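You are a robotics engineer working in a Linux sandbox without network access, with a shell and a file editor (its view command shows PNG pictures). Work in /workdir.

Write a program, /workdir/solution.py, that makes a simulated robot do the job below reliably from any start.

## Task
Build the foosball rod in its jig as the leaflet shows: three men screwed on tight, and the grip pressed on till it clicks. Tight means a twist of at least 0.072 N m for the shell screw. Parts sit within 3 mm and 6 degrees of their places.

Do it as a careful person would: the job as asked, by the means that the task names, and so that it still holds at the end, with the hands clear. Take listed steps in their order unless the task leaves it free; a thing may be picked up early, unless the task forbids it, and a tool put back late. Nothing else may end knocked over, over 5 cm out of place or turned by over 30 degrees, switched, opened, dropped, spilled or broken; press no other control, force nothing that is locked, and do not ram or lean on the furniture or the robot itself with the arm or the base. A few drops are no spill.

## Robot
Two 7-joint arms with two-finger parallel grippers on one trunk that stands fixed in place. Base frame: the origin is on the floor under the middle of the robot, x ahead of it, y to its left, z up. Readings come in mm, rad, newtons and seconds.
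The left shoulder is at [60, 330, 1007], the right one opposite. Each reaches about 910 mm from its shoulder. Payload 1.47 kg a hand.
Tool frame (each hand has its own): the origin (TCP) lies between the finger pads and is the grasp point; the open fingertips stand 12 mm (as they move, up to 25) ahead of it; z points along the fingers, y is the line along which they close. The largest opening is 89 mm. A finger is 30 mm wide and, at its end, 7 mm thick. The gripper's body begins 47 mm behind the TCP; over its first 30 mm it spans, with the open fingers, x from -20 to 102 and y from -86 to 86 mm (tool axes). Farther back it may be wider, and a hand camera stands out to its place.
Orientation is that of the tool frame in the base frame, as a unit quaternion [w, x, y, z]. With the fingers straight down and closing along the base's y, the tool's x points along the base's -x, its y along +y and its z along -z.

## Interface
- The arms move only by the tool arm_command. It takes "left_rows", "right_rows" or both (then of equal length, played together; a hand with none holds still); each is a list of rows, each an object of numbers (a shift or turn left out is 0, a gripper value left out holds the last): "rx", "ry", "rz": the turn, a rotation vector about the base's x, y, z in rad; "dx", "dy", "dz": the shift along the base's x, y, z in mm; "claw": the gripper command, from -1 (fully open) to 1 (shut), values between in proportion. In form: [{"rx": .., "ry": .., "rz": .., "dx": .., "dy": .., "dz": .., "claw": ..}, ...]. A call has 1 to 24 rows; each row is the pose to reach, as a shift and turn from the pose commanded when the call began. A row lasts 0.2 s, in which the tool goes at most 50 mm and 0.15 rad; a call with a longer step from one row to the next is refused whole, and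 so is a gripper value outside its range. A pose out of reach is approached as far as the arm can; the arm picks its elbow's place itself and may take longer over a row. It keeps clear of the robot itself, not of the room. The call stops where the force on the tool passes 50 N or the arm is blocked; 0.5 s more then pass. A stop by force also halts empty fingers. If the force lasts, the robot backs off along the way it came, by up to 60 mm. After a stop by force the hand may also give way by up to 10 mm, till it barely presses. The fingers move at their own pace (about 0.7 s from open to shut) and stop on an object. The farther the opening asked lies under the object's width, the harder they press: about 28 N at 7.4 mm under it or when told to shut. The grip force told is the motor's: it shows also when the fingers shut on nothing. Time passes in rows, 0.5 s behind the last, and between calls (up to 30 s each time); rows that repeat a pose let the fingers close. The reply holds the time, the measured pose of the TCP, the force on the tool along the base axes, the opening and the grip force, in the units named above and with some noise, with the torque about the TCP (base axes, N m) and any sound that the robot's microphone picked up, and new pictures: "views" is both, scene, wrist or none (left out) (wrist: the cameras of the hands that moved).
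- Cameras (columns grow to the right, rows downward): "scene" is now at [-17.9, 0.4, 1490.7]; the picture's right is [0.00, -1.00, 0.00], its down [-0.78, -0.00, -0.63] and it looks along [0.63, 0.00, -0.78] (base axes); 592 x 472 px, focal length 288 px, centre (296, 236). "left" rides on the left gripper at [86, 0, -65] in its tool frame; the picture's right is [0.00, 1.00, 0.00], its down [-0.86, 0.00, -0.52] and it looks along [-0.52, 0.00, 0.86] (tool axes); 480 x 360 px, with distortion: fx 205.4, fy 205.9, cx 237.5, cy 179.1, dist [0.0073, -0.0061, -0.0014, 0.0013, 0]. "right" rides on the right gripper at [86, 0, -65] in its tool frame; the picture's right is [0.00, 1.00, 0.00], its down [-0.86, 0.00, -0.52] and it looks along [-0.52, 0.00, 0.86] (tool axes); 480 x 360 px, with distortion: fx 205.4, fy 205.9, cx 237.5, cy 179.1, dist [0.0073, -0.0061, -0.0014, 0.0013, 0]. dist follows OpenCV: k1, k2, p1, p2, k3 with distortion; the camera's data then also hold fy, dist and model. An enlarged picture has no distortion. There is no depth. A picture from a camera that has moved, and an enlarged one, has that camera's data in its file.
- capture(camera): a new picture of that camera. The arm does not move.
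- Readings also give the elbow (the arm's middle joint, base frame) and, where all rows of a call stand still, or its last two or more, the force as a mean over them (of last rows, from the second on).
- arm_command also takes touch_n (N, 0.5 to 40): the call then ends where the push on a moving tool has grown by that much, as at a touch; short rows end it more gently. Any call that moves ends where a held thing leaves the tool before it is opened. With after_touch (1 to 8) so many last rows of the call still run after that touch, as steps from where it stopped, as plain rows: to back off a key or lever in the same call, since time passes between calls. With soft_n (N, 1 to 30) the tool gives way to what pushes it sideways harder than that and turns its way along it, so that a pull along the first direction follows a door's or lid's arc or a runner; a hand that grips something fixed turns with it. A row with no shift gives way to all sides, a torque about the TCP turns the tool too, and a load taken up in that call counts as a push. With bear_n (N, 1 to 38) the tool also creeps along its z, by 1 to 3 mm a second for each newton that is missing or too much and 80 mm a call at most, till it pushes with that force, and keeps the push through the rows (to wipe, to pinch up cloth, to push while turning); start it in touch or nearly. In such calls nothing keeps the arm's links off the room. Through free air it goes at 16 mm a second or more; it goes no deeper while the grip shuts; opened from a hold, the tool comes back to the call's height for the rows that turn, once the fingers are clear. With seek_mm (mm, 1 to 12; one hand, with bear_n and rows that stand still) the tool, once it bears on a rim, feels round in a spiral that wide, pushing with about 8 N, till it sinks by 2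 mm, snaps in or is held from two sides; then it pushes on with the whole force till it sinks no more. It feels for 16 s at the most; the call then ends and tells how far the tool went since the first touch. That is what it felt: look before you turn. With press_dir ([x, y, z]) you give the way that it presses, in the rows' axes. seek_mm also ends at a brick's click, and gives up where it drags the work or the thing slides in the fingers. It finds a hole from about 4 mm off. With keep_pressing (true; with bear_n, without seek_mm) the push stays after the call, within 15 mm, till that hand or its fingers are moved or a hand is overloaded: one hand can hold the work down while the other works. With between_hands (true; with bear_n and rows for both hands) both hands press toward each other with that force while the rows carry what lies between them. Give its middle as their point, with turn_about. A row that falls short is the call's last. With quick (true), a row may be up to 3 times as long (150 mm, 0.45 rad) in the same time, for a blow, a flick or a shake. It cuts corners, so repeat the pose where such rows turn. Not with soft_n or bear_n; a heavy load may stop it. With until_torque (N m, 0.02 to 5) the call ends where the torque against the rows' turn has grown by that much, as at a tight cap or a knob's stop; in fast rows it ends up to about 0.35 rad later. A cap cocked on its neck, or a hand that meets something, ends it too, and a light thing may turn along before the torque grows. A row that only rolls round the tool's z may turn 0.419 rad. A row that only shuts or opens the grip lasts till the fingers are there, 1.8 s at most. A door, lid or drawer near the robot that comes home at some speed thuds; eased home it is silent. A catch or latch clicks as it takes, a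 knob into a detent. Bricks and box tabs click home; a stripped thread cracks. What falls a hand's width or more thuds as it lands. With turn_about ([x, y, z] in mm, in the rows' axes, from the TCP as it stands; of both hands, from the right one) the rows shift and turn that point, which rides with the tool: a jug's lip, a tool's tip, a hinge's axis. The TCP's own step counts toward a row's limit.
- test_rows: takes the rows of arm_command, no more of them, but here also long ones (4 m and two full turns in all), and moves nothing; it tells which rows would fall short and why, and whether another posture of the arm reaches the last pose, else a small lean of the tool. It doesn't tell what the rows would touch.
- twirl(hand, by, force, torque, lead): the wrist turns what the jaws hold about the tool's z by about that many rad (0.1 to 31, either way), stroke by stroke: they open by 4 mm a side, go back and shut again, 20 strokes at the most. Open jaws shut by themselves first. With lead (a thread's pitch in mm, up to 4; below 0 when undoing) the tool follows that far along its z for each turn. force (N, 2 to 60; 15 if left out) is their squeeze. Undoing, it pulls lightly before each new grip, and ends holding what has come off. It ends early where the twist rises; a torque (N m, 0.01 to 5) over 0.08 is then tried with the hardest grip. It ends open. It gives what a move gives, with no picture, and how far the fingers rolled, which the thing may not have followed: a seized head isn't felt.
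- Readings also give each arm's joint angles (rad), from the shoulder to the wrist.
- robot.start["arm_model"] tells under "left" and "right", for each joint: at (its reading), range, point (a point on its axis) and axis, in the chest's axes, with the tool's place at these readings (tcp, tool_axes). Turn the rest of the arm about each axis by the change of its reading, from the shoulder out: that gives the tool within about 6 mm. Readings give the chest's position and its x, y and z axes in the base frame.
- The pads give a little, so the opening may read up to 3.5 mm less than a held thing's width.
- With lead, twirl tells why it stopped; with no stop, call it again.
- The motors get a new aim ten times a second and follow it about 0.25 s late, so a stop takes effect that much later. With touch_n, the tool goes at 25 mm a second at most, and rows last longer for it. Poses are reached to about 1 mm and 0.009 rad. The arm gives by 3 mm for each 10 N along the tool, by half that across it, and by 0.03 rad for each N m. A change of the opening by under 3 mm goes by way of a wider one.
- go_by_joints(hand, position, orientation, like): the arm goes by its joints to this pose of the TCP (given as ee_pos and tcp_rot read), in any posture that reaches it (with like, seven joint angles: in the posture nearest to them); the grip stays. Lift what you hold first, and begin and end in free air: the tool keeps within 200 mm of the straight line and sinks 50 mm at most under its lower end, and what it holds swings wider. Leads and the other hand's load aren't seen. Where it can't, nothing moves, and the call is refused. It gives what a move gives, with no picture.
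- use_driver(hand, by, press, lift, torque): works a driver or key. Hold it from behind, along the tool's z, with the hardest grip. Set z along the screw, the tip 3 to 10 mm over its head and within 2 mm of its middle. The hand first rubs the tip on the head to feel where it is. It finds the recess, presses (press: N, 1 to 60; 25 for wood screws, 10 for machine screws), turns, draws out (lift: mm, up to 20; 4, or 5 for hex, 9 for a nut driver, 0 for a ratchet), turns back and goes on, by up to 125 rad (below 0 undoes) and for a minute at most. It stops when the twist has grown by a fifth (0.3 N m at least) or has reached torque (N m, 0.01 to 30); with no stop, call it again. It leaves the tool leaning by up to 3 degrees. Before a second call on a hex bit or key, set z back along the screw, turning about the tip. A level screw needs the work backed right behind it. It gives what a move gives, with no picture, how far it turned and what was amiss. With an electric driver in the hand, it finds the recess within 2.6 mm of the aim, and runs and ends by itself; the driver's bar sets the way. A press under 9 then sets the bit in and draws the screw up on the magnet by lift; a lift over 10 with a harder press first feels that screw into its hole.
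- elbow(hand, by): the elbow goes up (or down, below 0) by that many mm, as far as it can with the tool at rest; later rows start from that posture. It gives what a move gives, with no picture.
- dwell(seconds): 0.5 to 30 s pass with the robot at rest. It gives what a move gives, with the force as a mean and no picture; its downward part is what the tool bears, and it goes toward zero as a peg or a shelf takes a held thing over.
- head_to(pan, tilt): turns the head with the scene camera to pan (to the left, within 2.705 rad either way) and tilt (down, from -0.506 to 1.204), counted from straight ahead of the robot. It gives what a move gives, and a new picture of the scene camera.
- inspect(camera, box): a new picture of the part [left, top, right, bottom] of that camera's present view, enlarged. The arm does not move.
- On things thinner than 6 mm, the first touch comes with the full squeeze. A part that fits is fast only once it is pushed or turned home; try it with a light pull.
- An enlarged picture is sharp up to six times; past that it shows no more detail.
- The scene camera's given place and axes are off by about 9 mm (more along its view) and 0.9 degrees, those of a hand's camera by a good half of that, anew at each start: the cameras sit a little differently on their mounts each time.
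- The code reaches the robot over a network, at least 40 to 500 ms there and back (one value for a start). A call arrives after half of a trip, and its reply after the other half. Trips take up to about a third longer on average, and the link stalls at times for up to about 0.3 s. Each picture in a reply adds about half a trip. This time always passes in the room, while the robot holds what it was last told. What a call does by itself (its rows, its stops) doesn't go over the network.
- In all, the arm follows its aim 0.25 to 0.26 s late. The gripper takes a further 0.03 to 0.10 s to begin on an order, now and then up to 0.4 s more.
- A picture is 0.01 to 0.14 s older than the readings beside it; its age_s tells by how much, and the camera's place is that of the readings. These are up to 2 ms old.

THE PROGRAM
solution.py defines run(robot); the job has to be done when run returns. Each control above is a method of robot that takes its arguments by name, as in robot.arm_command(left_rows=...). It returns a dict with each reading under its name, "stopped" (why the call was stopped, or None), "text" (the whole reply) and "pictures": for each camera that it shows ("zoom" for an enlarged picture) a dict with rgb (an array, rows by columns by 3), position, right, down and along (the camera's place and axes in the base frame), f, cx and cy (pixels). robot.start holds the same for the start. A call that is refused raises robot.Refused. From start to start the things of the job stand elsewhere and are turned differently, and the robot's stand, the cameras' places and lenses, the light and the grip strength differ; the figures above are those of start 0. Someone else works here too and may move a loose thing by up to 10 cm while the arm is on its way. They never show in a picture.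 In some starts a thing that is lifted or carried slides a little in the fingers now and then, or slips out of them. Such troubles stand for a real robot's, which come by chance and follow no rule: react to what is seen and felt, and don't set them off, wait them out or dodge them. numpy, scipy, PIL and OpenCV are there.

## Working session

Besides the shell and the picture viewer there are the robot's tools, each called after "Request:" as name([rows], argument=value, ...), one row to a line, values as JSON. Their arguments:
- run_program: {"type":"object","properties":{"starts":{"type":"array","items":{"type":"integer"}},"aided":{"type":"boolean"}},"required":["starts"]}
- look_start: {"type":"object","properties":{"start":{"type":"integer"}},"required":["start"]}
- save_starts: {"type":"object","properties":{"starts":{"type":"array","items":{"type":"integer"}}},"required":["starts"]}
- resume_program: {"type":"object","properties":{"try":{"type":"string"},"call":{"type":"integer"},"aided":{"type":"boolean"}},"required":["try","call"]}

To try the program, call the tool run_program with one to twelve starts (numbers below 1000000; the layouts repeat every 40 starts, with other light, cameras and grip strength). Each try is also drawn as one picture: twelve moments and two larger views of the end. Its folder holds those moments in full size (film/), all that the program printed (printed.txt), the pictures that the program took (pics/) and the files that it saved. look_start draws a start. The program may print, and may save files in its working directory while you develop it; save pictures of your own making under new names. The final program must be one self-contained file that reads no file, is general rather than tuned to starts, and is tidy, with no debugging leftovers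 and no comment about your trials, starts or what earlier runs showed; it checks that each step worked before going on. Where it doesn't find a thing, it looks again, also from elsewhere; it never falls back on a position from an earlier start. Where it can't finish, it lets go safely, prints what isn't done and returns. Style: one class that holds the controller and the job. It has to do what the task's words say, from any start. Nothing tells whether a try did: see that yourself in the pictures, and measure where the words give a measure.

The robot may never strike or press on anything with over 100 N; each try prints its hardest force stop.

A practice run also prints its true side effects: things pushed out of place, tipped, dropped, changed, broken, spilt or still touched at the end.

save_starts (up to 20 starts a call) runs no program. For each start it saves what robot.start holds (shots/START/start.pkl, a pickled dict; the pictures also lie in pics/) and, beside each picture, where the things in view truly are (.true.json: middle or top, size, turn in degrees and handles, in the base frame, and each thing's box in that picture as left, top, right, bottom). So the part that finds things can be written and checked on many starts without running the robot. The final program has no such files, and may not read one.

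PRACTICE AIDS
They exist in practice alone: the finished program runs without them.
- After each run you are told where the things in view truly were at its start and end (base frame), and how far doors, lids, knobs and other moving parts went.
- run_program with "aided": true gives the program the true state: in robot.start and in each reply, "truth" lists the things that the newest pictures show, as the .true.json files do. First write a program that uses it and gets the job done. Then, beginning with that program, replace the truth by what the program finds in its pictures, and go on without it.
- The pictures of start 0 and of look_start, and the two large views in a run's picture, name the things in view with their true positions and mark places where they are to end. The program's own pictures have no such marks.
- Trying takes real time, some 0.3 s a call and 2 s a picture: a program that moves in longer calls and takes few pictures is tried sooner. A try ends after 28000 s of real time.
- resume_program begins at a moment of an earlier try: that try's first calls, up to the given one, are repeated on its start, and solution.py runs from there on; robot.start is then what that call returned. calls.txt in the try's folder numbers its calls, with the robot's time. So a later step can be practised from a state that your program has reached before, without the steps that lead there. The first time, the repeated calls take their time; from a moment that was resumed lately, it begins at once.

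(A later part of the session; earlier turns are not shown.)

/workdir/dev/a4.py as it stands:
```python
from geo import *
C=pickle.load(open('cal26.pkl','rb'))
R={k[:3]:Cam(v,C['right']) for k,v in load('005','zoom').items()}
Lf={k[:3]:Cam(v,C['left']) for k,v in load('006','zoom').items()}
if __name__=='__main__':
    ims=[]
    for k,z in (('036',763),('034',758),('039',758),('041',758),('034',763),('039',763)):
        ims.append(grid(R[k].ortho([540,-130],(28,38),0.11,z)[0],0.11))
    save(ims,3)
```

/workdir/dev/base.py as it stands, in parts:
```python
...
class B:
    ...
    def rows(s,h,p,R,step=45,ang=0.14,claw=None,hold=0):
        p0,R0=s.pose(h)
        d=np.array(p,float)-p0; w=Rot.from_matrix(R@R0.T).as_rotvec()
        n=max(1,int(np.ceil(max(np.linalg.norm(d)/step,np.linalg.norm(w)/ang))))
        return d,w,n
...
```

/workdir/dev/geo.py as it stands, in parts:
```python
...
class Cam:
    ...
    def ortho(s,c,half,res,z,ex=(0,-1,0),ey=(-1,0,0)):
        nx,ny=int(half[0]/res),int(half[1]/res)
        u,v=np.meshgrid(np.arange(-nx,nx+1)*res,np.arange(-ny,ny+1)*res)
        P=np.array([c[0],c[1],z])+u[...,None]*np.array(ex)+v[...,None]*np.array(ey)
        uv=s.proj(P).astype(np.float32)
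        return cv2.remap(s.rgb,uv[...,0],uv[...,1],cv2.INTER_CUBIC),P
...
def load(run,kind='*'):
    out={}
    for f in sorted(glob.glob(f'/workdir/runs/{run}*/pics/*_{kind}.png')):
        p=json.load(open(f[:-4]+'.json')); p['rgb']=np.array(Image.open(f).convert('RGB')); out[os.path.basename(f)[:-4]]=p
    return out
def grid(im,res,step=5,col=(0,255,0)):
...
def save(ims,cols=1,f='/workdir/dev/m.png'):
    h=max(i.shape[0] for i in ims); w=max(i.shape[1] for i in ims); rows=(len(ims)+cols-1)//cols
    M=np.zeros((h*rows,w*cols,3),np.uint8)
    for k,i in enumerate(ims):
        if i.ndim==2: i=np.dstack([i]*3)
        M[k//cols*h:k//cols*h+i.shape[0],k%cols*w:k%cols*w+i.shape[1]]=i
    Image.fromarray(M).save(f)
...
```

```bash
cd /workdir; head -80 runs/007*/log.txt
```

```text
arr 10.0 [ 0.1 -0.1 -0.6] [ 8.  4. -2.] [0.717, 0.436, -0.227, 1.888, 0.136, 0.826, 0.421]
dwell 11.6 [ 0.5 -1.1  0.2] [ 6.  4. -2.] [0.717, 0.435, -0.227, 1.894, 0.134, 0.822, 0.421]
corr 12.4 [ 0.  -0.1  0.3] [-4.  4.  8.] [0.721, 0.442, -0.229, 1.883, 0.126, 0.829, 0.422]
corr 13.2 [-0.4  0.8  0.3] [ 4. -6. -2.] [0.716, 0.445, -0.225, 1.874, 0.138, 0.84, 0.421]
corr 14.0 [-0.2 -0.1  0.3] [-4.  6. -2.] [0.723, 0.442, -0.23, 1.883, 0.126, 0.829, 0.429]
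corr 14.8 [ 0.6  0.2 -1. ] [ 6. -6. -2.] [0.714, 0.44, -0.225, 1.88, 0.138, 0.838, 0.419]
corr 15.6 [-0.2  0.6  0.4] [-4.  6. -0.] [0.723, 0.442, -0.229, 1.881, 0.126, 0.829, 0.429]
down 16.6 [-0.9  0.6  0.7] [-4.  6. -2.] [0.721, 0.447, -0.229, 1.883, 0.127, 0.824, 0.429]
down 17.6 [-1.  -0.6  0.4] [-4.  6. -2.] [0.719, 0.449, -0.227, 1.885, 0.127, 0.82, 0.428]
down 18.6 [-1.2 -0.3  0.6] [-2.  6. -2.] [0.717, 0.454, -0.227, 1.885, 0.129, 0.815, 0.426]
down 19.6 [-0.5 -0.2  0.7] [-2.  6. -2.] [0.719, 0.456, -0.225, 1.888, 0.129, 0.81, 0.426]
corr 20.4 [-0.3 -0.3  0. ] [-4. -4. -2.] [0.716, 0.457, -0.223, 1.88, 0.133, 0.824, 0.424]
corr 21.1 [0.7 0.3 0.2] [4. 2. 6.] [0.714, 0.452, -0.222, 1.892, 0.136, 0.81, 0.415]
corr 21.9 [-1.  -0.7 -1.1] [2. 2. 6.] [0.712, 0.454, -0.222, 1.887, 0.134, 0.815, 0.414]
[0.3, 0, 0] 22.7 [-0.9  0.2  0.2] [ 2. -0.  6.] [0.712, 0.456, -0.222, 1.885, 0.136, 0.813, 0.415]
[0.3, 0, 0] 23.5 [-0.9  0.3  0. ] [4. 2. 6.] [0.712, 0.456, -0.222, 1.885, 0.136, 0.813, 0.415]
[0.3, 0, 0] 24.3 [-0.8 -0.6 -0.1] [2. 2. 6.] [0.712, 0.456, -0.222, 1.887, 0.136, 0.813, 0.414]
[-0.3, 0, 0] 25.1 [ 0.2 -0.8 -1.3] [4. 2. 6.] [0.712, 0.45, -0.222, 1.89, 0.134, 0.813, 0.415]
[-0.3, 0, 0] 25.9 [ 0.2 -0.9 -1.2] [2. 2. 6.] [0.712, 0.45, -0.222, 1.89, 0.134, 0.813, 0.415]
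[-0.3, 0, 0] 26.7 [ 0.2 -0.9 -1.2] [4. 2. 6.] [0.712, 0.45, -0.222, 1.89, 0.134, 0.813, 0.415]
[0, 0.3, 0] 27.5 [-0.1 -0.7 -0.3] [2. 2. 6.] [0.712, 0.452, -0.222, 1.89, 0.134, 0.812, 0.414]
[0, 0.3, 0] 28.3 [ 0.3 -0.5 -1. ] [2. 2. 6.] [0.712, 0.45, -0.222, 1.89, 0.134, 0.813, 0.415]
[0, 0.3, 0] 29.1 [ 0.2 -0.6 -0.1] [4. 2. 6.] [0.712, 0.452, -0.222, 1.89, 0.134, 0.812, 0.414]
[0, -0.3, 0] 29.9 [ 0.2 -0.7 -0.1] [4. 2. 6.] [0.712, 0.452, -0.222, 1.89, 0.134, 0.812, 0.415]
[0, -0.3, 0] 30.7 [ 0.2 -0.6 -0.1] [4. 2. 6.] [0.712, 0.452, -0.222, 1.89, 0.134, 0.812, 0.415]
[0, -0.3, 0] 31.4 [ 0.  -0.1 -0.4] [ 2. -0.  6.] [0.712, 0.454, -0.22, 1.887, 0.134, 0.815, 0.415]
short left [689.  20. 830.] [180.   0.   0.] 5 []
arr 33.6 [-1.9  0.5 -4.3] [ 2.  4. -4.] [0.539, 1.026, -0.18, 0.871, 0.162, 1.251, 0.398]
dwell 35.2 [-0.8 -0.1 -0.9] [-0. -2. -4.] [0.541, 1.028, -0.18, 0.878, 0.162, 1.248, 0.398]
corr 36.2 [-0.1  0.5 -0.6] [0. 4. 4.] [0.545, 1.014, -0.18, 0.902, 0.161, 1.23, 0.393]
corr 37.0 [-0.2  0.1  0.5] [0. 4. 2.] [0.545, 1.016, -0.18, 0.904, 0.161, 1.23, 0.393]
corr 37.8 [-0.2 -0.1 -0.2] [-2. -6. -6.] [0.541, 1.03, -0.18, 0.874, 0.164, 1.253, 0.401]
corr 38.6 [ 0.   0.  -1.2] [0. 4. 2.] [0.545, 1.014, -0.18, 0.901, 0.161, 1.234, 0.393]
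corr 39.4 [-0.3  0.   0. ] [-2. -6.  2.] [0.539, 1.03, -0.178, 0.876, 0.162, 1.251, 0.394]
down 40.4 [ 0.3 -0.5 -0.7] [-0. -6.  2.] [0.541, 1.025, -0.178, 0.888, 0.162, 1.244, 0.393]
down 41.4 [ 0.1 -0.4 -0.1] [-2. -6.  2.] [0.541, 1.03, -0.178, 0.888, 0.162, 1.239, 0.393]
down 42.4 [ 0.1 -0.6 -0.3] [-0. -6.  2.] [0.541, 1.03, -0.178, 0.89, 0.162, 1.236, 0.393]
down 43.4 [ 0.1 -0.6 -0.2] [-2. -6.  2.] [0.541, 1.033, -0.176, 0.894, 0.162, 1.232, 0.393]
corr 44.2 [ 0.2 -0.5  0.3] [0. 4. 2.] [0.545, 1.019, -0.178, 0.922, 0.161, 1.21, 0.391]
corr 45.2 [0.3 0.6 0.2] [ 0.  4. -6.] [0.546, 1.021, -0.18, 0.916, 0.162, 1.211, 0.401]
corr 46.0 [-0.5 -0.3 -0.3] [-0. -4.  2.] [0.539, 1.037, -0.176, 0.887, 0.162, 1.234, 0.393]
[0.3, 0, 0] 46.8 [-0.4 -0.4 -0.1] [-2. -6.  2.] [0.539, 1.037, -0.176, 0.887, 0.162, 1.234, 0.393]
[0.3, 0, 0] 47.5 [-0.4 -0.4 -0.1] [-2. -6.  2.] [0.539, 1.037, -0.176, 0.887, 0.162, 1.234, 0.393]
[0.3, 0, 0] 48.3 [-0.9  0.2  0.1] [-2. -6.  2.] [0.539, 1.044, -0.176, 0.874, 0.162, 1.239, 0.394]
[-0.3, 0, 0] 49.1 [-0.9  0.3 -0.1] [-2. -6.  2.] [0.539, 1.042, -0.176, 0.876, 0.162, 1.239, 0.393]
[-0.3, 0, 0] 49.9 [-1.   0.3 -0.1] [-2. -6.  2.] [0.539, 1.042, -0.176, 0.876, 0.162, 1.239, 0.393]
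[-0.3, 0, 0] 50.7 [-0.1  0.5 -0.6] [-0. -4.  2.] [0.541, 1.035, -0.176, 0.888, 0.161, 1.234, 0.393]
[0, 0.3, 0] 51.5 [ 0.   0.3 -0.3] [-2. -6.  2.] [0.541, 1.035, -0.176, 0.888, 0.162, 1.234, 0.393]
[0, 0.3, 0] 52.3 [-0.1 -0.8 -0.1] [-2. -6.  2.] [0.539, 1.033, -0.176, 0.894, 0.161, 1.23, 0.391]
[0, 0.3, 0] 53.1 [-0.1 -0.7 -0.1] [-2. -6.  2.] [0.539, 1.033, -0.176, 0.894, 0.161, 1.232, 0.391]
[0, -0.3, 0] 53.9 [-0.1 -0.7 -0.1] [-2. -6.  2.] [0.539, 1.033, -0.176, 0.894, 0.162, 1.232, 0.391]
[0, -0.3, 0] 54.8 [-0.7  0.   0.4] [-2. -6.  2.] [0.539, 1.042, -0.176, 0.878, 0.161, 1.237, 0.393]
[0, -0.3, 0] 55.6 [ 0.1  0.2 -0.1] [-0. -4.  2.] [0.541, 1.033, -0.176, 0.894, 0.161, 1.23, 0.393]
arr 59.3 [-2.  -0.7  0.9] [-5. -6.  3.] [0.106, -0.063, -0.295, 2.553, -0.038, 0.653, -1.559]
dwell 60.9 [-1.5 -0.5  1.1] [-4. -5.  6.] [0.106, -0.065, -0.293, 2.557, -0.038, 0.649, -1.557]
corr 61.7 [ 0.1 -0.1 -0.1] [ 3.  3. -2.] [0.105, -0.075, -0.297, 2.566, -0.03, 0.646, -1.56]
corr 62.5 [-1.5 -0.3 -0.3] [1. 2. 0.] [0.105, -0.07, -0.295, 2.559, -0.031, 0.648, -1.56]
corr 63.3 [ 0.4  0.2 -0.1] [1. 2. 0.] [0.105, -0.075, -0.295, 2.566, -0.033, 0.648, -1.559]
corr 64.1 [-0.9 -0.1 -0.3] [-8. -6.  0.] [0.105, -0.07, -0.291, 2.557, -0.047, 0.654, -1.543]
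corr 64.9 [ 1.  -0.1 -0.2] [1. 2. 0.] [0.105, -0.077, -0.295, 2.567, -0.033, 0.648, -1.559]
down 65.8 [ 0.8  0.2 -1.2] [1. 2. 0.] [0.105, -0.075, -0.295, 2.567, -0.033, 0.644, -1.559]
down 66.8 [ 0.9  0.2 -1. ] [1. 2. 0.] [0.105, -0.068, -0.295, 2.569, -0.031, 0.637, -1.562]
down 67.8 [ 0.1 -0.1 -1.5] [1. 2. 0.] [0.105, -0.063, -0.295, 2.569, -0.028, 0.632, -1.564]
down 68.8 [ 0.2 -1.4 -1.4] [1. 2. 0.] [0.105, -0.056, -0.297, 2.569, -0.024, 0.625, -1.569]
corr 69.6 [0.3 0.2 0.6] [1. 2. 0.] [0.106, -0.051, -0.295, 2.571, -0.023, 0.618, -1.567]
corr 70.4 [ 0.   0.  -0.6] [1. 2. 0.] [0.105, -0.054, -0.295, 2.571, -0.024, 0.62, -1.566]
corr 71.2 [ 0.   0.  -0.6] [1. 2. 0.] [0.105, -0.054, -0.295, 2.571, -0.024, 0.62, -1.566]
[0.3, 0, 0] 72.0 [-0.8  0.3  0.8] [1. 2. 0.] [0.106, -0.047, -0.295, 2.569, -0.021, 0.618, -1.567]
[0.3, 0, 0] 72.8 [-0.7  0.2  0.7] [1. 2. 0.] [0.106, -0.049, -0.295, 2.569, -0.021, 0.618, -1.567]
[0.3, 0, 0] 73.6 [-0.7  0.2  0.8] [1. 2. 0.] [0.106, -0.049, -0.295, 2.569, -0.021, 0.618, -1.567]
[-0.3, 0, 0] 74.4 [-0.7  0.3  0.7] [1. 2. 0.] [0.106, -0.049, -0.295, 2.569, -0.021, 0.618, -1.567]
[-0.3, 0, 0] 75.2 [0.2 0.3 0.4] [1. 2. 0.] [0.105, -0.051, -0.295, 2.573, -0.023, 0.616, -1.567]
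[-0.3, 0, 0] 76.0 [0.2 0.3 0.3] [1. 2. 0.] [0.105, -0.051, -0.295, 2.573, -0.023, 0.616, -1.567]
[0, 0.3, 0] 76.8 [0.2 0.3 0.4] [1. 2. 0.] [0.105, -0.051, -0.295, 2.573, -0.023, 0.616, -1.567]
[0, 0.3, 0] 77.5 [0.2 0.3 0.4] [1. 2. 0.] [0.105, -0.051, -0.295, 2.573, -0.023, 0.616, -1.567]
[0, 0.3, 0] 78.3 [0.2 0.3 0.4] [1. 2. 0.] [0.105, -0.051, -0.295, 2.573, -0.023, 0.616, -1.567]
[0, -0.3, 0] 79.1 [0.2 0.3 0.4] [1. 2. 0.] [0.105, -0.051, -0.295, 2.573, -0.023, 0.616, -1.567]
[0, -0.3, 0] 79.9 [0.2 0.3 0.4] [1. 2. 0.] [0.105, -0.051, -0.295, 2.573, -0.023, 0.616, -1.567]
[0, -0.3, 0] 80.7 [0.2 0.3 0.4] [1. 2. 0.] [0.105, -0.051, -0.295, 2.573, -0.023, 0.616, -1.567]
time: 80.7
```

```bash
cd /workdir/dev; cat > a7.py <<'E'
from a4 import *
def o(cam,c,yaw,z,half,res):
    a=np.radians(yaw); ey=np.array([np.sin(a),-np.cos(a),0]); ex=np.array([np.cos(a),np.sin(a),0])
    return grid(cam.ortho(c,half,res,z,ex,ey)[0],res)
def side(cam,c,ex,half,res):
    return grid(cam.ortho(c[:2],half,res,c[2],ex,(0,0,-1))[0],res)
ims=[o(R['075'],[608,-533],-90,755.5,(62,30),0.16),side(R['072'],[612,-478,755.5],(1,0,0),(25,25),0.1),
 side(R['044'],[376,-13,753],(0.866,0.5,0),(16,18),0.07), o(R['048'],[376,-13],-90,766,(14,14),0.06),
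 o(R['050'],[390,-204],-81,755,(110,25),0.28),o(R['055'],[376,-115],-81,749,(25,15),0.07)]
save(ims,2)
E
python3 a7.py
```

```text
(no output)
```

View /workdir/dev/m.png

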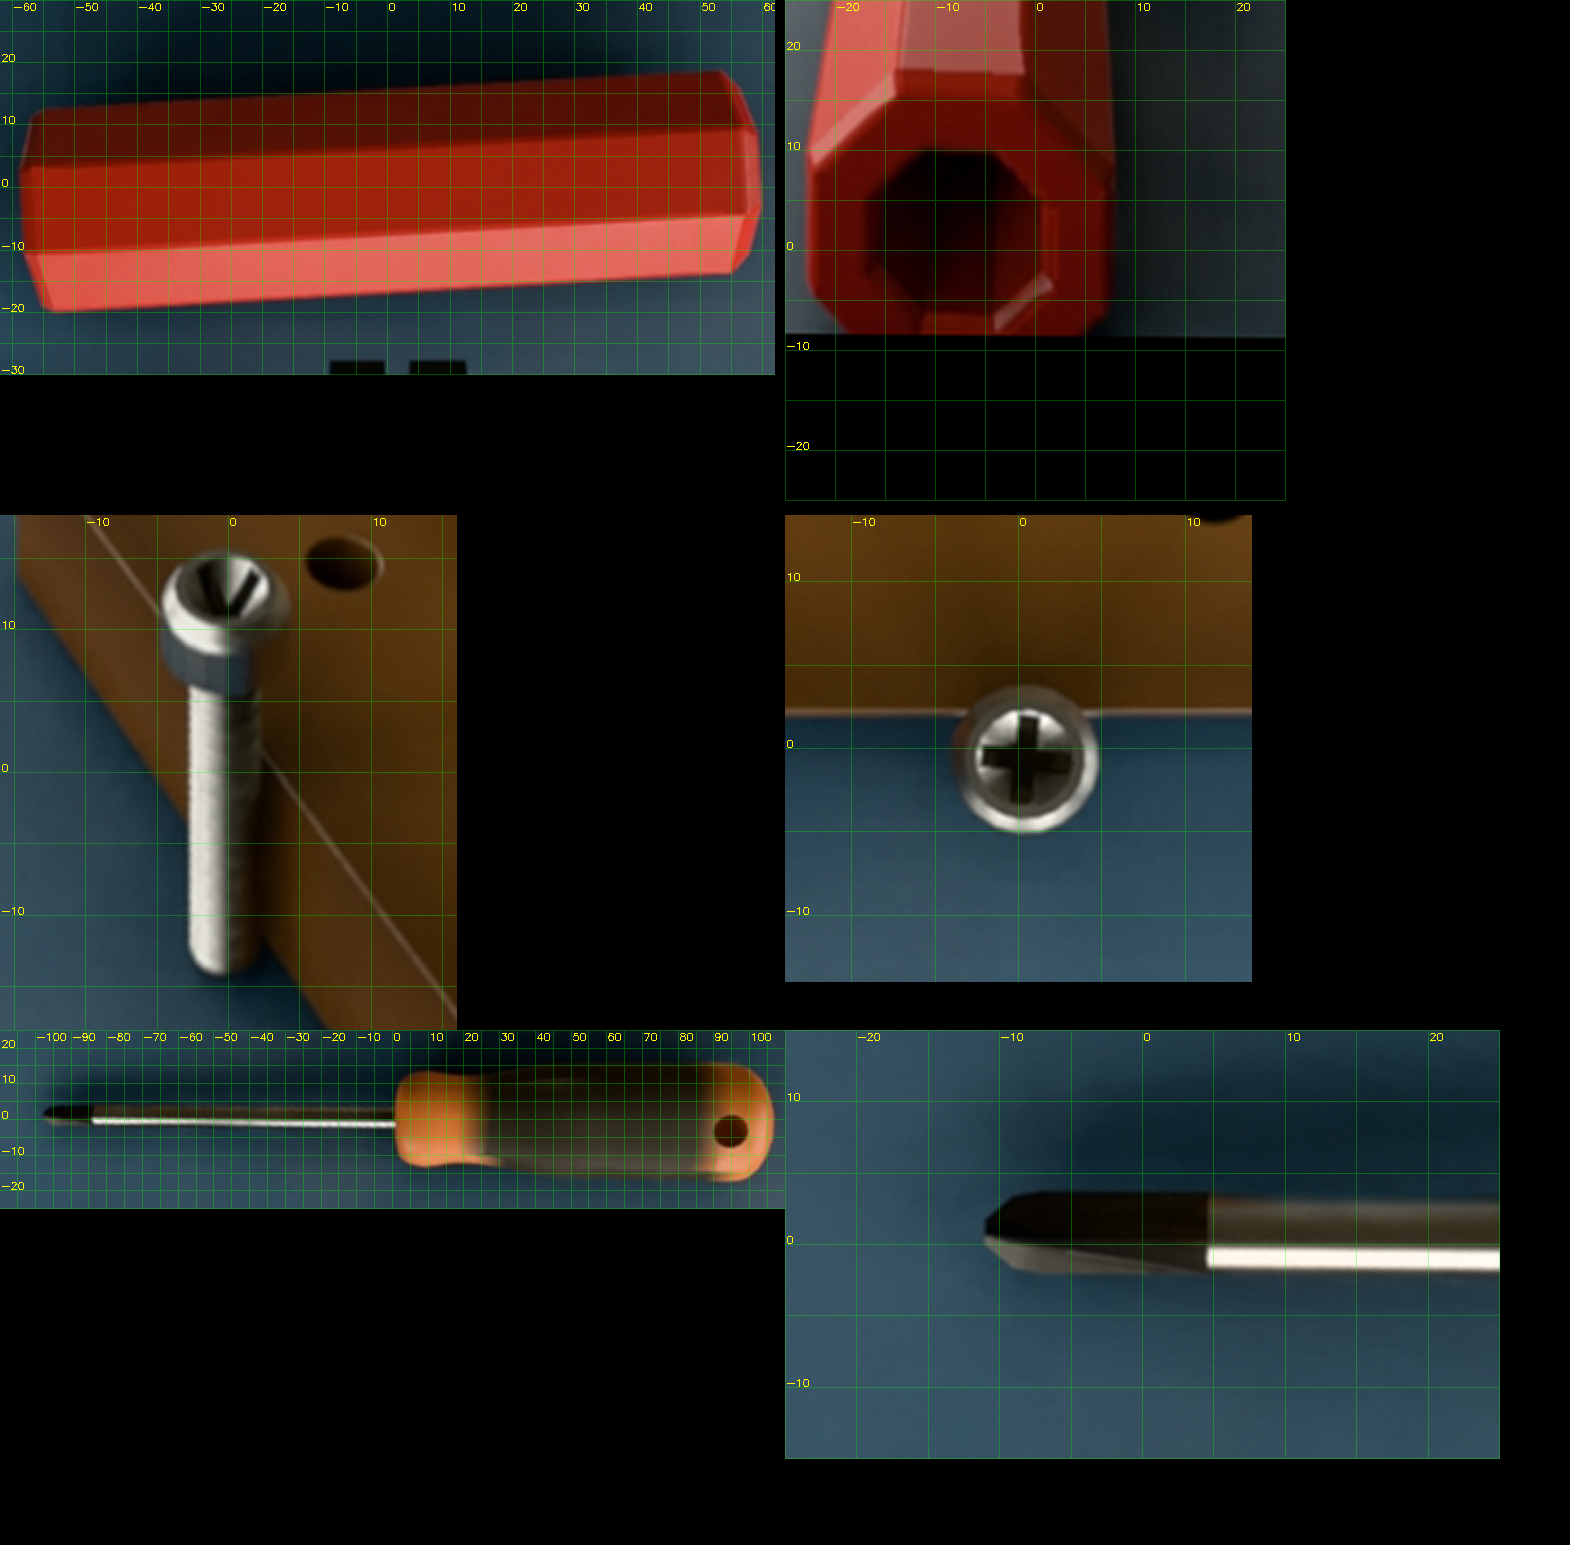

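```bash
cd /workdir/dev; cat > a8.py <<'E'
from geo import *
D=load('007','zoom')
ims=[]
for k,p in D.items():
    ims.append(grid(Cam(p).ortho([543,-130],(700,260),1.0,750)[0],1.0,50))
ims=[np.maximum(*ims)]
sm=[]
for i in (0,3,6,14,17,28):
    s=pickle.load(open(f'/workdir/shots/{i}/start.pkl','rb'))
    T=[t for c in ('scene','left','right') for t in json.load(open(f'/workdir/shots/{i}/pics/000_{c}.true.json'))['things'] if 'spare' in t['name']][0]
    sm.append(grid(Cam(s['pictures']['scene']).ortho([T['centre'][0]-121,T['centre'][1]],(698,260),2,750)[0],2,50))
save(sm,2,'m1.png')
a=np.array(Image.open('m1.png')); b=ims[0]
w=min(a.shape[1],b.shape[1]); Image.fromarray(np.vstack([b[:,:w],a[:,:w]])).save('m.png')
E
python3 a8.py
```

```text
(no output)
```

View /workdir/dev/m.png

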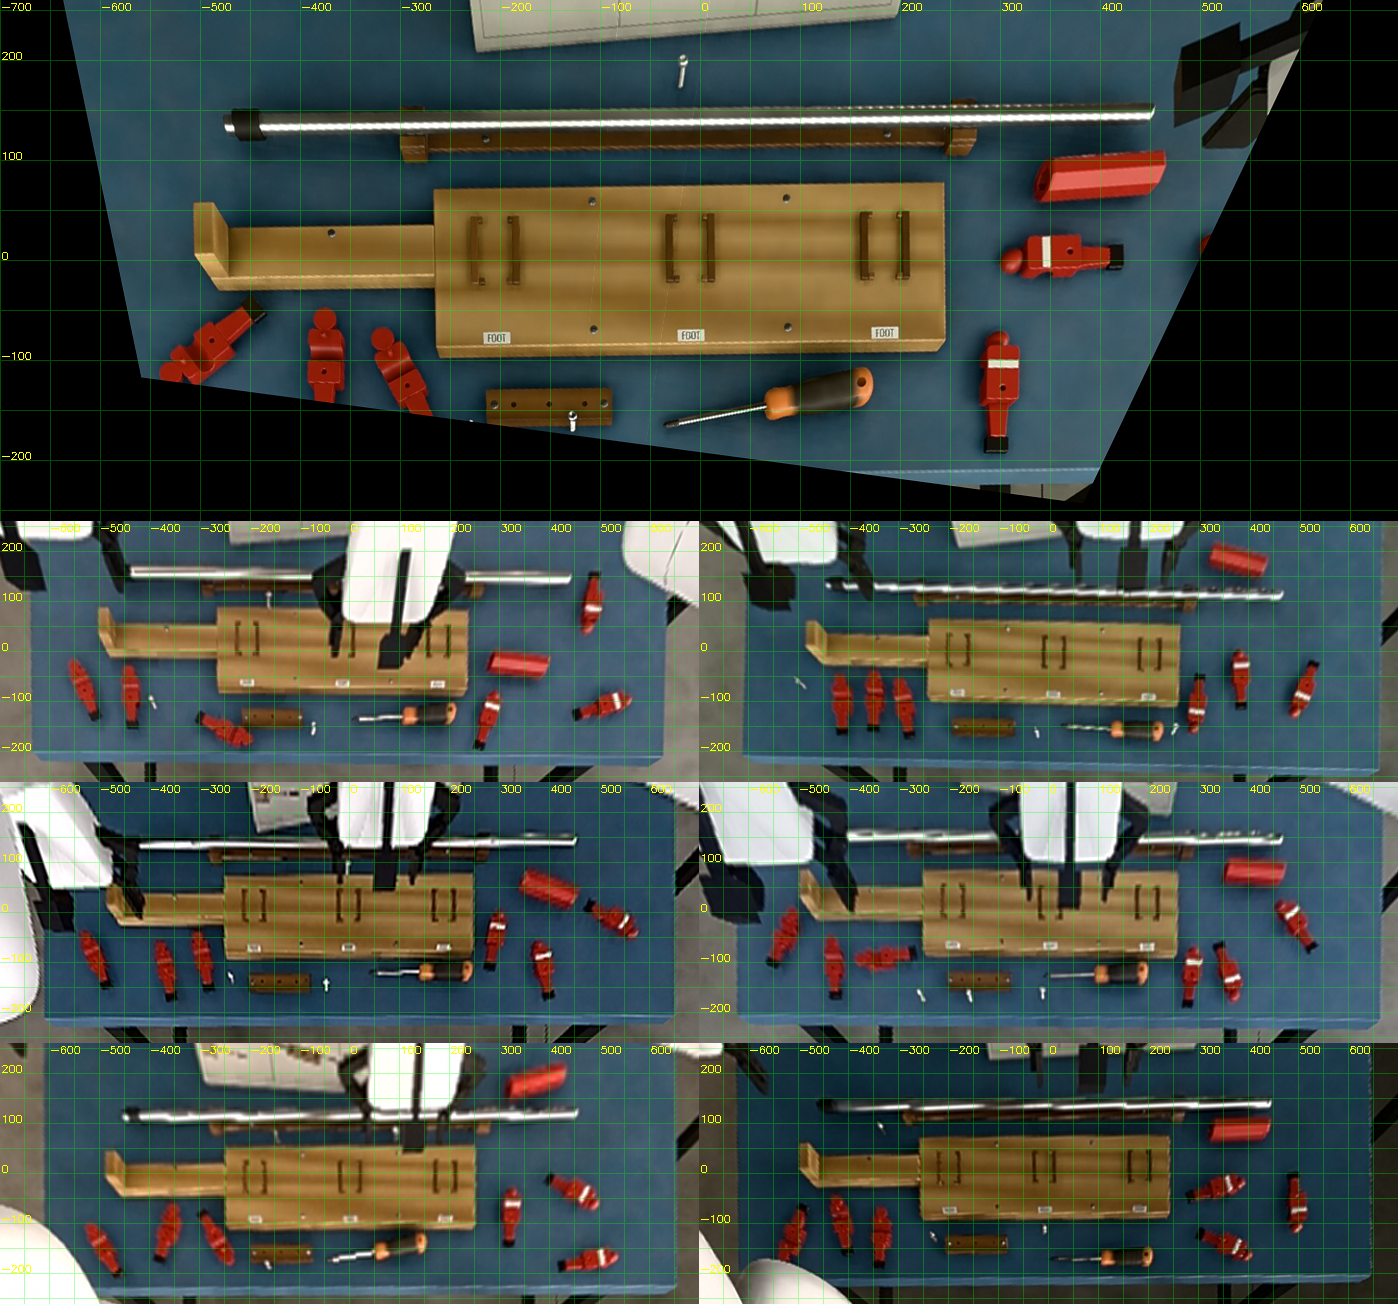

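```bash
cd /workdir/dev; cat > p1_geo.py <<'E'
"""Builds the foosball rod: back shells, rod, front shells, screws, grip.

Lengths are in mm, angles in rad. A pose is a 4 x 4 matrix in the base frame.
"""
from types import SimpleNamespace as Record

import cv2
import numpy as np
from scipy.optimize import least_squares
from scipy.spatial import cKDTree
from scipy.spatial.transform import Rotation

# ------------------------------------------------------------------ geometry

UP = np.array([0.0, 0.0, 1.0])


def turn(vector):
    return Rotation.from_rotvec(vector).as_matrix()


def turn_vector(matrix):
    return Rotation.from_matrix(matrix).as_rotvec()


def pose(position=(0, 0, 0), rotation=np.eye(3)):
    matrix = np.eye(4)
    matrix[:3, :3], matrix[:3, 3] = rotation, position
    return matrix


def flat(position, yaw):
    return pose(position, turn(UP * yaw))


def shifted(matrix, shift):
    return pose(matrix[:3, 3] + shift, matrix[:3, :3])


def inverse(matrix):
    return pose(-matrix[:3, :3].T @ matrix[:3, 3], matrix[:3, :3].T)


def apply(matrix, points):
    return np.asarray(points, float) @ matrix[:3, :3].T + matrix[:3, 3]


def yaw_of(matrix):
    return np.arctan2(matrix[1, 0], matrix[0, 0])


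def unit(vector):
    return np.asarray(vector, float) / max(np.linalg.norm(vector), 1e-9)


def wrap(angle):
    return (angle + np.pi) % (2 * np.pi) - np.pi


def swing(a, b):
    """The smallest turn, as a vector, that takes direction a to direction b."""
    axis = np.cross(a, b)
    return unit(axis) * np.arctan2(np.linalg.norm(axis), np.dot(a, b))


def tool_axes(heading, lean=(0, 0, 0)):
    """Fingers down, the camera's side toward heading, then leaned by a turn."""
    return turn(lean) @ turn(UP * heading) @ np.diag([1.0, -1.0, -1.0])


def heading_and_lean(rotation):
    lean = swing(-UP, rotation[:3, 2])
    return yaw_of(turn(-lean) @ rotation[:3, :3]), lean


def corners(x, y, z):
    return np.array([(a, b, c) for a in x for b in y for c in z], float)


def ring(radius, count=16, phase=0.0):
    angles = phase + np.arange(count) * 2 * np.pi / count
    return radius * np.c_[np.cos(angles), np.sin(angles)]


def lathe(profile, count=16, phase=0.0):
    """Points of a body round the x axis, from pairs of (x, radius)."""
    return np.vstack([np.c_[np.full(count, x), ring(r, count, phase)] for x, r in profile])


# ------------------------------------------------------------------- cameras

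def make_view(picture, mount_error=np.zeros(6)):
    """A picture with its camera, the camera's mounting error taken out."""
    axes = np.array([picture["right"], picture["down"], picture["along"]]).T
    axes = Rotation.from_matrix(axes).as_matrix()
    return Record(
        picture=picture, rgb=picture["rgb"], hidden=[],
        position=np.array(picture["position"], float) + axes @ mount_error[:3],
        axes=axes @ turn(mount_error[3:]),
        f=np.array([picture["f"], picture.get("fy", picture["f"])]),
        centre=np.array([picture["cx"], picture["cy"]]) - 0.5,
        dist=np.array(picture.get("dist", np.zeros(5)), float))


def distortion(view, xy):
    k1, k2, p1, p2, _ = view.dist
    x, y = xy[..., 0], xy[..., 1]
    r2 = np.minimum(x * x + y * y, 3.0)
    radial = k1 * r2 + k2 * r2 * r2
    return np.stack([x * radial + 2 * p1 * x * y + p2 * (r2 + 2 * x * x),
                     y * radial + p1 * (r2 + 2 * y * y) + 2 * p2 * x * y], -1)


def project(view, points):
    local = (np.asarray(points, float) - view.position) @ view.axes
    xy = local[..., :2] / np.maximum(local[..., 2:], 1.0)
    if view.dist.any():
        xy = xy + distortion(view, xy)
    return xy * view.f + view.centre


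def ray(view, pixel):
    seen = xy = (np.asarray(pixel, float) - view.centre) / view.f
    for _ in range(3):
        xy = seen - distortion(view, xy)
    return np.concatenate([xy, np.ones_like(xy[..., :1])], -1) @ view.axes.T


def at_height(view, pixel, z):
    direction = ray(view, pixel)
    return view.position + direction * ((z - view.position[2]) / direction[..., 2:])


def in_picture(view, pixels, margin=2):
    size = np.array(view.rgb.shape[1::-1])
    return np.all((pixels >= margin) & (pixels <= size - 1 - margin), -1)


def pixels_per_mm(view, point):
    return view.f[0] / max((np.asarray(point) - view.position) @ view.axes[:, 2], 1.0)


def sample(image, pixels):
    pixels = np.clip(pixels, -1e4, 1e4).astype(np.float32)
    return cv2.remap(image, pixels[..., 0], pixels[..., 1], cv2.INTER_LINEAR,
                     borderMode=cv2.BORDER_REPLICATE)


def plan_grid(frame, half, step):
    """Points on a frame's xy plane: x grows with the columns, y with the rows."""
    x, y = (np.arange(-round(h / step), round(h / step) + 1) * step for h in half)
    x, y = np.meshgrid(x, y)
    return apply(frame, np.stack([x, y, np.zeros_like(x)], -1))


def plan_picture(views, grid):
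    """The views' colours on a grid of points, and where any view sees them."""
    colours = np.zeros(grid.shape, np.float32)
    seen = np.zeros(grid.shape[:2], bool)
    for view in views:
        pixels = project(view, grid)
        shown = in_picture(view, pixels, 0) & ~seen
        if view.hidden:
            shown &= sample(hidden_mask(view), pixels) == 0
        colours[shown] = sample(view.rgb, pixels)[shown]
        seen |= shown
    return colours, seen


def hidden_mask(view):
    """Where the hand's own fingers stand in the picture."""
    mask = np.zeros(view.rgb.shape[:2], np.uint8)
    for part in view.hidden:
        hull = cv2.convexHull(np.clip(project(view, part), -2e4, 2e4).astype(np.int32))
        cv2.fillConvexPoly(mask, hull, 255)
    return mask


def redness(rgb):
    """High on the red plastic, also under glare; near zero on wood, steel and table."""
    rgb = rgb.astype(np.float32)
    return rgb[..., 0] - 2 * rgb[..., 1] + rgb[..., 2]


def peak_offset(before, at, after):
    return 0.5 * (before - after) / np.minimum(before - 2 * at + after, -1e-6)


# --------------------------------------------------------------- outline fit

def edge_points(view, solid, pixels, spacing):
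    """Points along a closed chain of corners, with their outward normals."""
    points, normals = [], []
    middle = pixels.mean(0)
    for i in range(len(solid)):
        j = (i + 1) % len(solid)
        along = pixels[j] - pixels[i]
        length = np.linalg.norm(along)
        if length < 0.3 * spacing:
            continue
        normal = np.array([along[1], -along[0]]) / length
        normal *= np.sign(normal @ (pixels[i] - middle))
        count = int(min(max(1, round(length / spacing)), 80))
        share = (np.arange(count)[:, None] + 0.5) / count
        points.append(solid[i] + share * (solid[j] - solid[i]))
        normals.append(np.tile(normal, (count, 1)))
    if not points:
        return np.zeros((0, 3)), np.zeros((0, 2))
    return np.vstack(points), np.vstack(normals)


def depth_inside(hull, pixels):
    """How far each pixel lies inside a convex polygon (below 0 outside)."""
    along = np.roll(hull, -1, 0) - hull
    normals = np.c_[along[:, 1], -along[:, 0]]
    normals /= np.maximum(np.linalg.norm(normals, axis=1, keepdims=True), 1e-9)
    normals *= np.sign(((hull - hull.mean(0)) * normals).sum(1, keepdims=True))
    return ((hull * normals).sum(1) - pixels @ normals.T).min(1)


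def outline(view, model, place):
    """The model's visible border points (its own frame) and their normals in the picture."""
    scale = pixels_per_mm(view, place[:3, 3])
    spacing = max(model.spacing * scale, 2.0)
    hulls = []
    for part in model.parts + model.covers:
        pixels = project(view, apply(place, part))
        order = cv2.convexHull(pixels.astype(np.float32), returnPoints=False)[:, 0]
        hulls.append((part[order], pixels[order]))
    points, normals = [], []
    for i, (solid, hull) in enumerate(hulls[:len(model.parts)]):
        found, normal = edge_points(view, solid, hull, spacing)
        pixels = project(view, apply(place, found))
        keep = model.real(found)
        for j, (_, other) in enumerate(hulls):
            if j != i and len(other) > 2:
                keep &= depth_inside(other, pixels + normal * 0.8 * scale) < -0.3 * scale
        points.append(found[keep])
        normals.append(normal[keep])
    for mark in model.marks:
        if (view.position - apply(place, mark[0])) @ place[:3, 2] > 0:
            found, normal = edge_points(view, mark, project(view, apply(place, mark)), spacing / 2)
            keep = np.abs(found[:, 1]) < np.abs(mark[:, 1]).max() - (0.0 if model.mark_ends else 0.5)
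            keep |= model.mark_ends
            points.append(found[keep])
            normals.append(-normal[keep])
    points, normals = np.vstack(points), np.vstack(normals)
    pixels = project(view, apply(place, points))
    keep = in_picture(view, pixels, 3)
    if view.hidden and len(points):
        keep &= sample(hidden_mask(view), pixels[None])[0] == 0
    return points[keep], normals[keep]


def find_edges(image, pixels, normals, reach, least):
    """Along each normal: the offset of the steepest fall of the image, and whether it is clear."""
    steps = np.arange(-int(reach) - 2, int(reach) + 3, dtype=float)
    profiles = sample(image, pixels[:, None] + steps[None, :, None] * normals[:, None])
    fall = (profiles[:, :-2] - profiles[:, 2:]).reshape(len(pixels), len(steps) - 2, -1)
    fall = fall[..., 0] if fall.shape[2] == 1 else np.linalg.norm(fall, axis=2)
    steps = steps[1:-1]
    best = 1 + np.argmax((fall * (1 - 0.4 * np.abs(steps) / steps[-1]))[:, 1:-1], 1)
    before, at, after = (fall[np.arange(len(best)), best + k] for k in (-1, 0, 1))
    clear = (at > least) & (at >= 0.9 * np.maximum(before, after))
    return steps[best] + np.clip(peak_offset(before, at, after), -1, 1), clear


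def fit_outline(views, model, guess, freedom, reaches=(4, 2, 1, 0.7)):
    """Fits a model's pose to its borders in the views.

    freedom is the guess's uncertainty along and about the model's own axes.
    Gives the pose and the share of the border that was found where it belongs.
    """
    images = [cv2.GaussianBlur(model.channel(view.rgb), (0, 0), 1.0) for view in views]
    freedom, change = np.asarray(freedom, float), np.zeros(6)

    def placed(values):
        return guess @ pose(values[:3] * freedom[:3], turn(values[3:] * freedom[3:]))

    share = 0.0
    for reach in reaches:
        place, matches, total = placed(change), [], 0
        for view, image in zip(views, images):
            points, normals = outline(view, model, place)
            if not len(points):
                continue
            scale = pixels_per_mm(view, place[:3, 3])
            pixels = project(view, apply(place, points))
            offsets, clear = find_edges(image, pixels, normals, max(reach * scale, 2), model.contrast)
            targets = pixels + offsets[:, None] * normals
            matches.append((view, points[clear], normals[clear], targets[clear], scale))
            total += len(points)
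        if sum(len(match[1]) for match in matches) < 10:
            return place, 0.0

        def misses(values):
            return np.concatenate([
                ((project(view, apply(placed(values), points)) - targets) * normals).sum(1) / scale
                for view, points, normals, targets, scale in matches])

        for _ in range(4):
            miss = misses(change)
            slope = np.array([(misses(change + 1e-3 * e) - miss) / 1e-3 for e in np.eye(6)]).T
            weight = 1 / (1 + (miss / (0.25 * reach)) ** 2) / 0.4 ** 2
            change -= np.linalg.solve(slope.T @ (slope * weight[:, None]) + np.eye(6),
                                      slope.T @ (miss * weight) + change)
        grain = max(1 / match[4] for match in matches)
        share = np.sum(np.abs(misses(change)) < 0.4 + 0.5 * grain) / total
    return placed(change), share


E
cat > p2_models.py <<'E'
# --------------------------------------------------------------------- parts

SHELL_THICK = 12.3


def half_man(side, T=SHELL_THICK, top=23.0, bottom=-30.0, half=16.0, leg=8.0, leg_end=7.0, head=11.0, head_x=33.0, head_z=11.0, bevel=0.5,
             leg_w=10.0, leg_w2=7.5):
    """The convex pieces of a shell: torso, head, legs and the black foot.

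    The origin is on the rod's axis, x points to the head, z from back to front.
    """
    arcs = [(top - 5.0, half - 5.0, 5.0, 0), (bottom + 3.0, half - 3.0, 3.0, 1)]
    rim = []
    for inset, z in ((0.0, 0.0), (0.0, T - bevel), (bevel, T)):
        for x, y, radius, quarter in arcs:
            for angle in (quarter + np.linspace(0, 1, 4)) * np.pi / 2:
                point = x + (radius - inset) * np.cos(angle), y + (radius - inset) * np.sin(angle)
                rim += [(point[0], point[1], z), (point[0], -point[1], z)]
    dome = np.vstack([np.c_[ring(head * np.cos(a), 24) + (head_x, 0), np.full(24, head_z * np.sin(a))]
                      for a in np.linspace(0, 1.4, 7)])
    legs = np.vstack([corners([bottom], (-leg_w, leg_w), (0, leg)), corners([-62], (-leg_w2, leg_w2), (0, leg_end))])
    foot = corners((-77, -62), (-11, 11), (0, 6.5))
    return [part * (1, 1, side) for part in (np.array(rim), dome, legs, foot)]


def make_model(parts, covers=(), marks=(), real=None, channel=redness, contrast=7.0, spacing=1.5, mark_ends=True):
    """parts give the outline, covers only hide it, marks are light patches on the upper face."""
    return Record(parts=list(parts), covers=list(covers), marks=list(marks), channel=channel, mark_ends=mark_ends,
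                  contrast=contrast, spacing=spacing,
                  real=real or (lambda points: np.ones(len(points), bool)))


def off_groove(points):
    return (np.abs(points[:, 0]) > 9.5) | (np.abs(points[:, 2]) > 9.5)


def shell_model(side, sx0=1.0, sx1=8.0, sy=15.0, sz=0.2, **k):
    *parts, foot = half_man(side, **k)
    T = k.get('T', SHELL_THICK)
    stripe = np.array([(sx0, -sy, T + sz), (sx1, -sy, T + sz), (sx1, sy, T + sz), (sx0, sy, T + sz)])
    peg = np.vstack([np.c_[ring(2.5, 8) + (16, 0), np.full(8, z)] for z in (0, 6)])
    return make_model(parts, [foot] if side > 0 else [foot, peg], [stripe] if side > 0 else [], off_groove)
E
cat > t1.py <<'E'
import pickle,sys
from PIL import Image
exec(open('p1_geo.py').read()); exec(open('p2_models.py').read())
import geo
C=pickle.load(open('cal26.pkl','rb'))
R={k[:3]:make_view(v,C['right']) for k,v in geo.load('005','zoom').items()}
Lf={k[:3]:make_view(v,C['left']) for k,v in geo.load('006','zoom').items()}
def draw(view,model,place):
    im=view.rgb.copy(); pts,n=outline(view,model,place)
    for p in project(view,apply(place,pts)): cv2.circle(im,tuple(np.round(p*16).astype(int)),12,(0,255,0),-1,cv2.LINE_AA,4)
    return im
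def resid(views,model,place):
    out=[]
    for v in views:
        pts,n=outline(v,model,place); px=project(v,apply(place,pts)); sc=pixels_per_mm(v,place[:3,3])
        o,c=find_edges(cv2.GaussianBlur(redness(v.rgb),(0,0),1),px,n,1.2*sc,7); out.append((o/sc)[c])
    o=np.concatenate(out); return np.mean(np.log1p((o/0.15)**2))
ims=[]
for side,V,c,keys in ((1,R,(405,-438),['057','060','062','065','067']),(-1,Lf,(431,232),['034','037','039','042','044'])):
    views=[V[k] for k in keys]
    P=dict(T=12.3,top=23.,bottom=-30.,half=16.,leg=8.,leg_end=7.,head=11.,head_x=33.,head_z=11.,bevel=.5,leg_w=10.,leg_w2=7.5)
    if side>0: P.update(sx0=1.,sx1=8.,sy=15.,sz=.2)
    g=flat((c[0]+16.5,c[1],740 if side>0 else 752.3),np.radians(-2))
    place,sh=fit_outline(views,shell_model(side,**P),g,[5,5,1,.02,.02,.1]); print(place[:3,3],turn_vector(place[:3,:3]),sh)
    for it in range(4):
        for k in P:
            if k=='bottom': continue
            cs=[(resid(views,shell_model(side,**{**P,k:P[k]+d}),place),d) for d in (-.6,-.3,-.1,0,.1,.3,.6)]
            P[k]+=min(cs)[1]
        place,sh=fit_outline(views,shell_model(side,**P),place,[5,5,1,.02,.02,.1],(1,.7))
        print({k:round(v,1) for k,v in P.items()},place[:3,3],turn_vector(place[:3,:3])*1000,round(sh,2),min(cs)[0])
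    ims+=[draw(v,shell_model(side,**P),place) for v in views]
geo.save(ims,4)
E
time python3 t1.py
```

```text
[ 422.88 -439.23  740.27] [-0.   -0.   -0.03] 0.8785388127853881
{'T': 12.6, 'top': 23.0, 'bottom': -30.0, 'half': 16.1, 'leg': 8.6, 'leg_end': 7.6, 'head': 11.1, 'head_x': 32.4, 'head_z': 10.4, 'bevel': 0.6, 'leg_w': 10.1, 'leg_w2': 7.5, 'sx0': 0.9, 'sx1': 8.1, 'sy': 14.7, 'sz': -0.1} [ 422.9  -439.22  740.23] [  0.74  -1.18 -28.87] 0.94 0.38252761182970507
{'T': 12.6, 'top': 23.0, 'bottom': -30.0, 'half': 16.1, 'leg': 8.5, 'leg_end': 7.6, 'head': 11.1, 'head_x': 32.5, 'head_z': 10.4, 'bevel': 0.7, 'leg_w': 10.1, 'leg_w2': 7.5, 'sx0': 0.9, 'sx1': 8.1, 'sy': 14.6, 'sz': -0.1} [ 422.89 -439.21  740.24] [  1.    -0.82 -28.83] 0.94 0.3369244602274028
{'T': 12.6, 'top': 23.0, 'bottom': -30.0, 'half': 16.1, 'leg': 8.2, 'leg_end': 7.6, 'head': 11.1, 'head_x': 32.5, 'head_z': 10.4, 'bevel': 0.7, 'leg_w': 10.1, 'leg_w2': 7.5, 'sx0': 0.9, 'sx1': 8.1, 'sy': 14.6, 'sz': -0.1} [ 422.89 -439.21  740.24] [  0.99  -0.84 -28.87] 0.94 0.33216060811559
{'T': 12.6, 'top': 23.0, 'bottom': -30.0, 'half': 16.1, 'leg': 8.2, 'leg_end': 7.6, 'head': 11.1, 'head_x': 32.5, 'head_z': 10.4, 'bevel': 0.7, 'leg_w': 10.1, 'leg_w2': 7.6, 'sx0': 0.9, 'sx1': 8.1, 'sy': 14.6, 'sz': -0.1} [ 422.88 -439.21  740.24] [  0.99  -0.34 -28.54] 0.94 0.33154298060084214
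[447.67 230.72 751.88] [ 0.   -0.   -0.03] 0.8879456706281834
{'T': 12.4, 'top': 23.0, 'bottom': -30.0, 'half': 16.0, 'leg': 8.6, 'leg_end': 7.1, 'head': 11.0, 'head_x': 32.4, 'head_z': 10.4, 'bevel': 0.5, 'leg_w': 10.0, 'leg_w2': 7.6} [447.81 230.7  751.93] [  1.55  -3.22 -34.92] 0.91 0.40772987545205575
{'T': 12.5, 'top': 22.9, 'bottom': -30.0, 'half': 16.0, 'leg': 8.0, 'leg_end': 7.0, 'head': 11.1, 'head_x': 32.4, 'head_z': 10.4, 'bevel': 0.5, 'leg_w': 10.0, 'leg_w2': 7.6} [447.82 230.69 751.96] [  1.02  -3.14 -35.14] 0.9 0.30867684405403123
{'T': 12.5, 'top': 22.9, 'bottom': -30.0, 'half': 16.0, 'leg': 8.1, 'leg_end': 7.0, 'head': 11.1, 'head_x': 32.3, 'head_z': 10.4, 'bevel': 0.5, 'leg_w': 10.0, 'leg_w2': 7.6} [447.86 230.69 751.97] [  1.11  -3.22 -35.14] 0.91 0.29559549751235203
{'T': 12.5, 'top': 22.9, 'bottom': -30.0, 'half': 16.0, 'leg': 8.4, 'leg_end': 7.1, 'head': 11.1, 'head_x': 32.3, 'head_z': 10.4, 'bevel': 0.5, 'leg_w': 10.0, 'leg_w2': 7.6} [447.86 230.69 751.97] [  1.11  -3.25 -35.13] 0.91 0.29051677425999284
real	0m8.672s
user	0m8.663s
sys	0m0.112s
```

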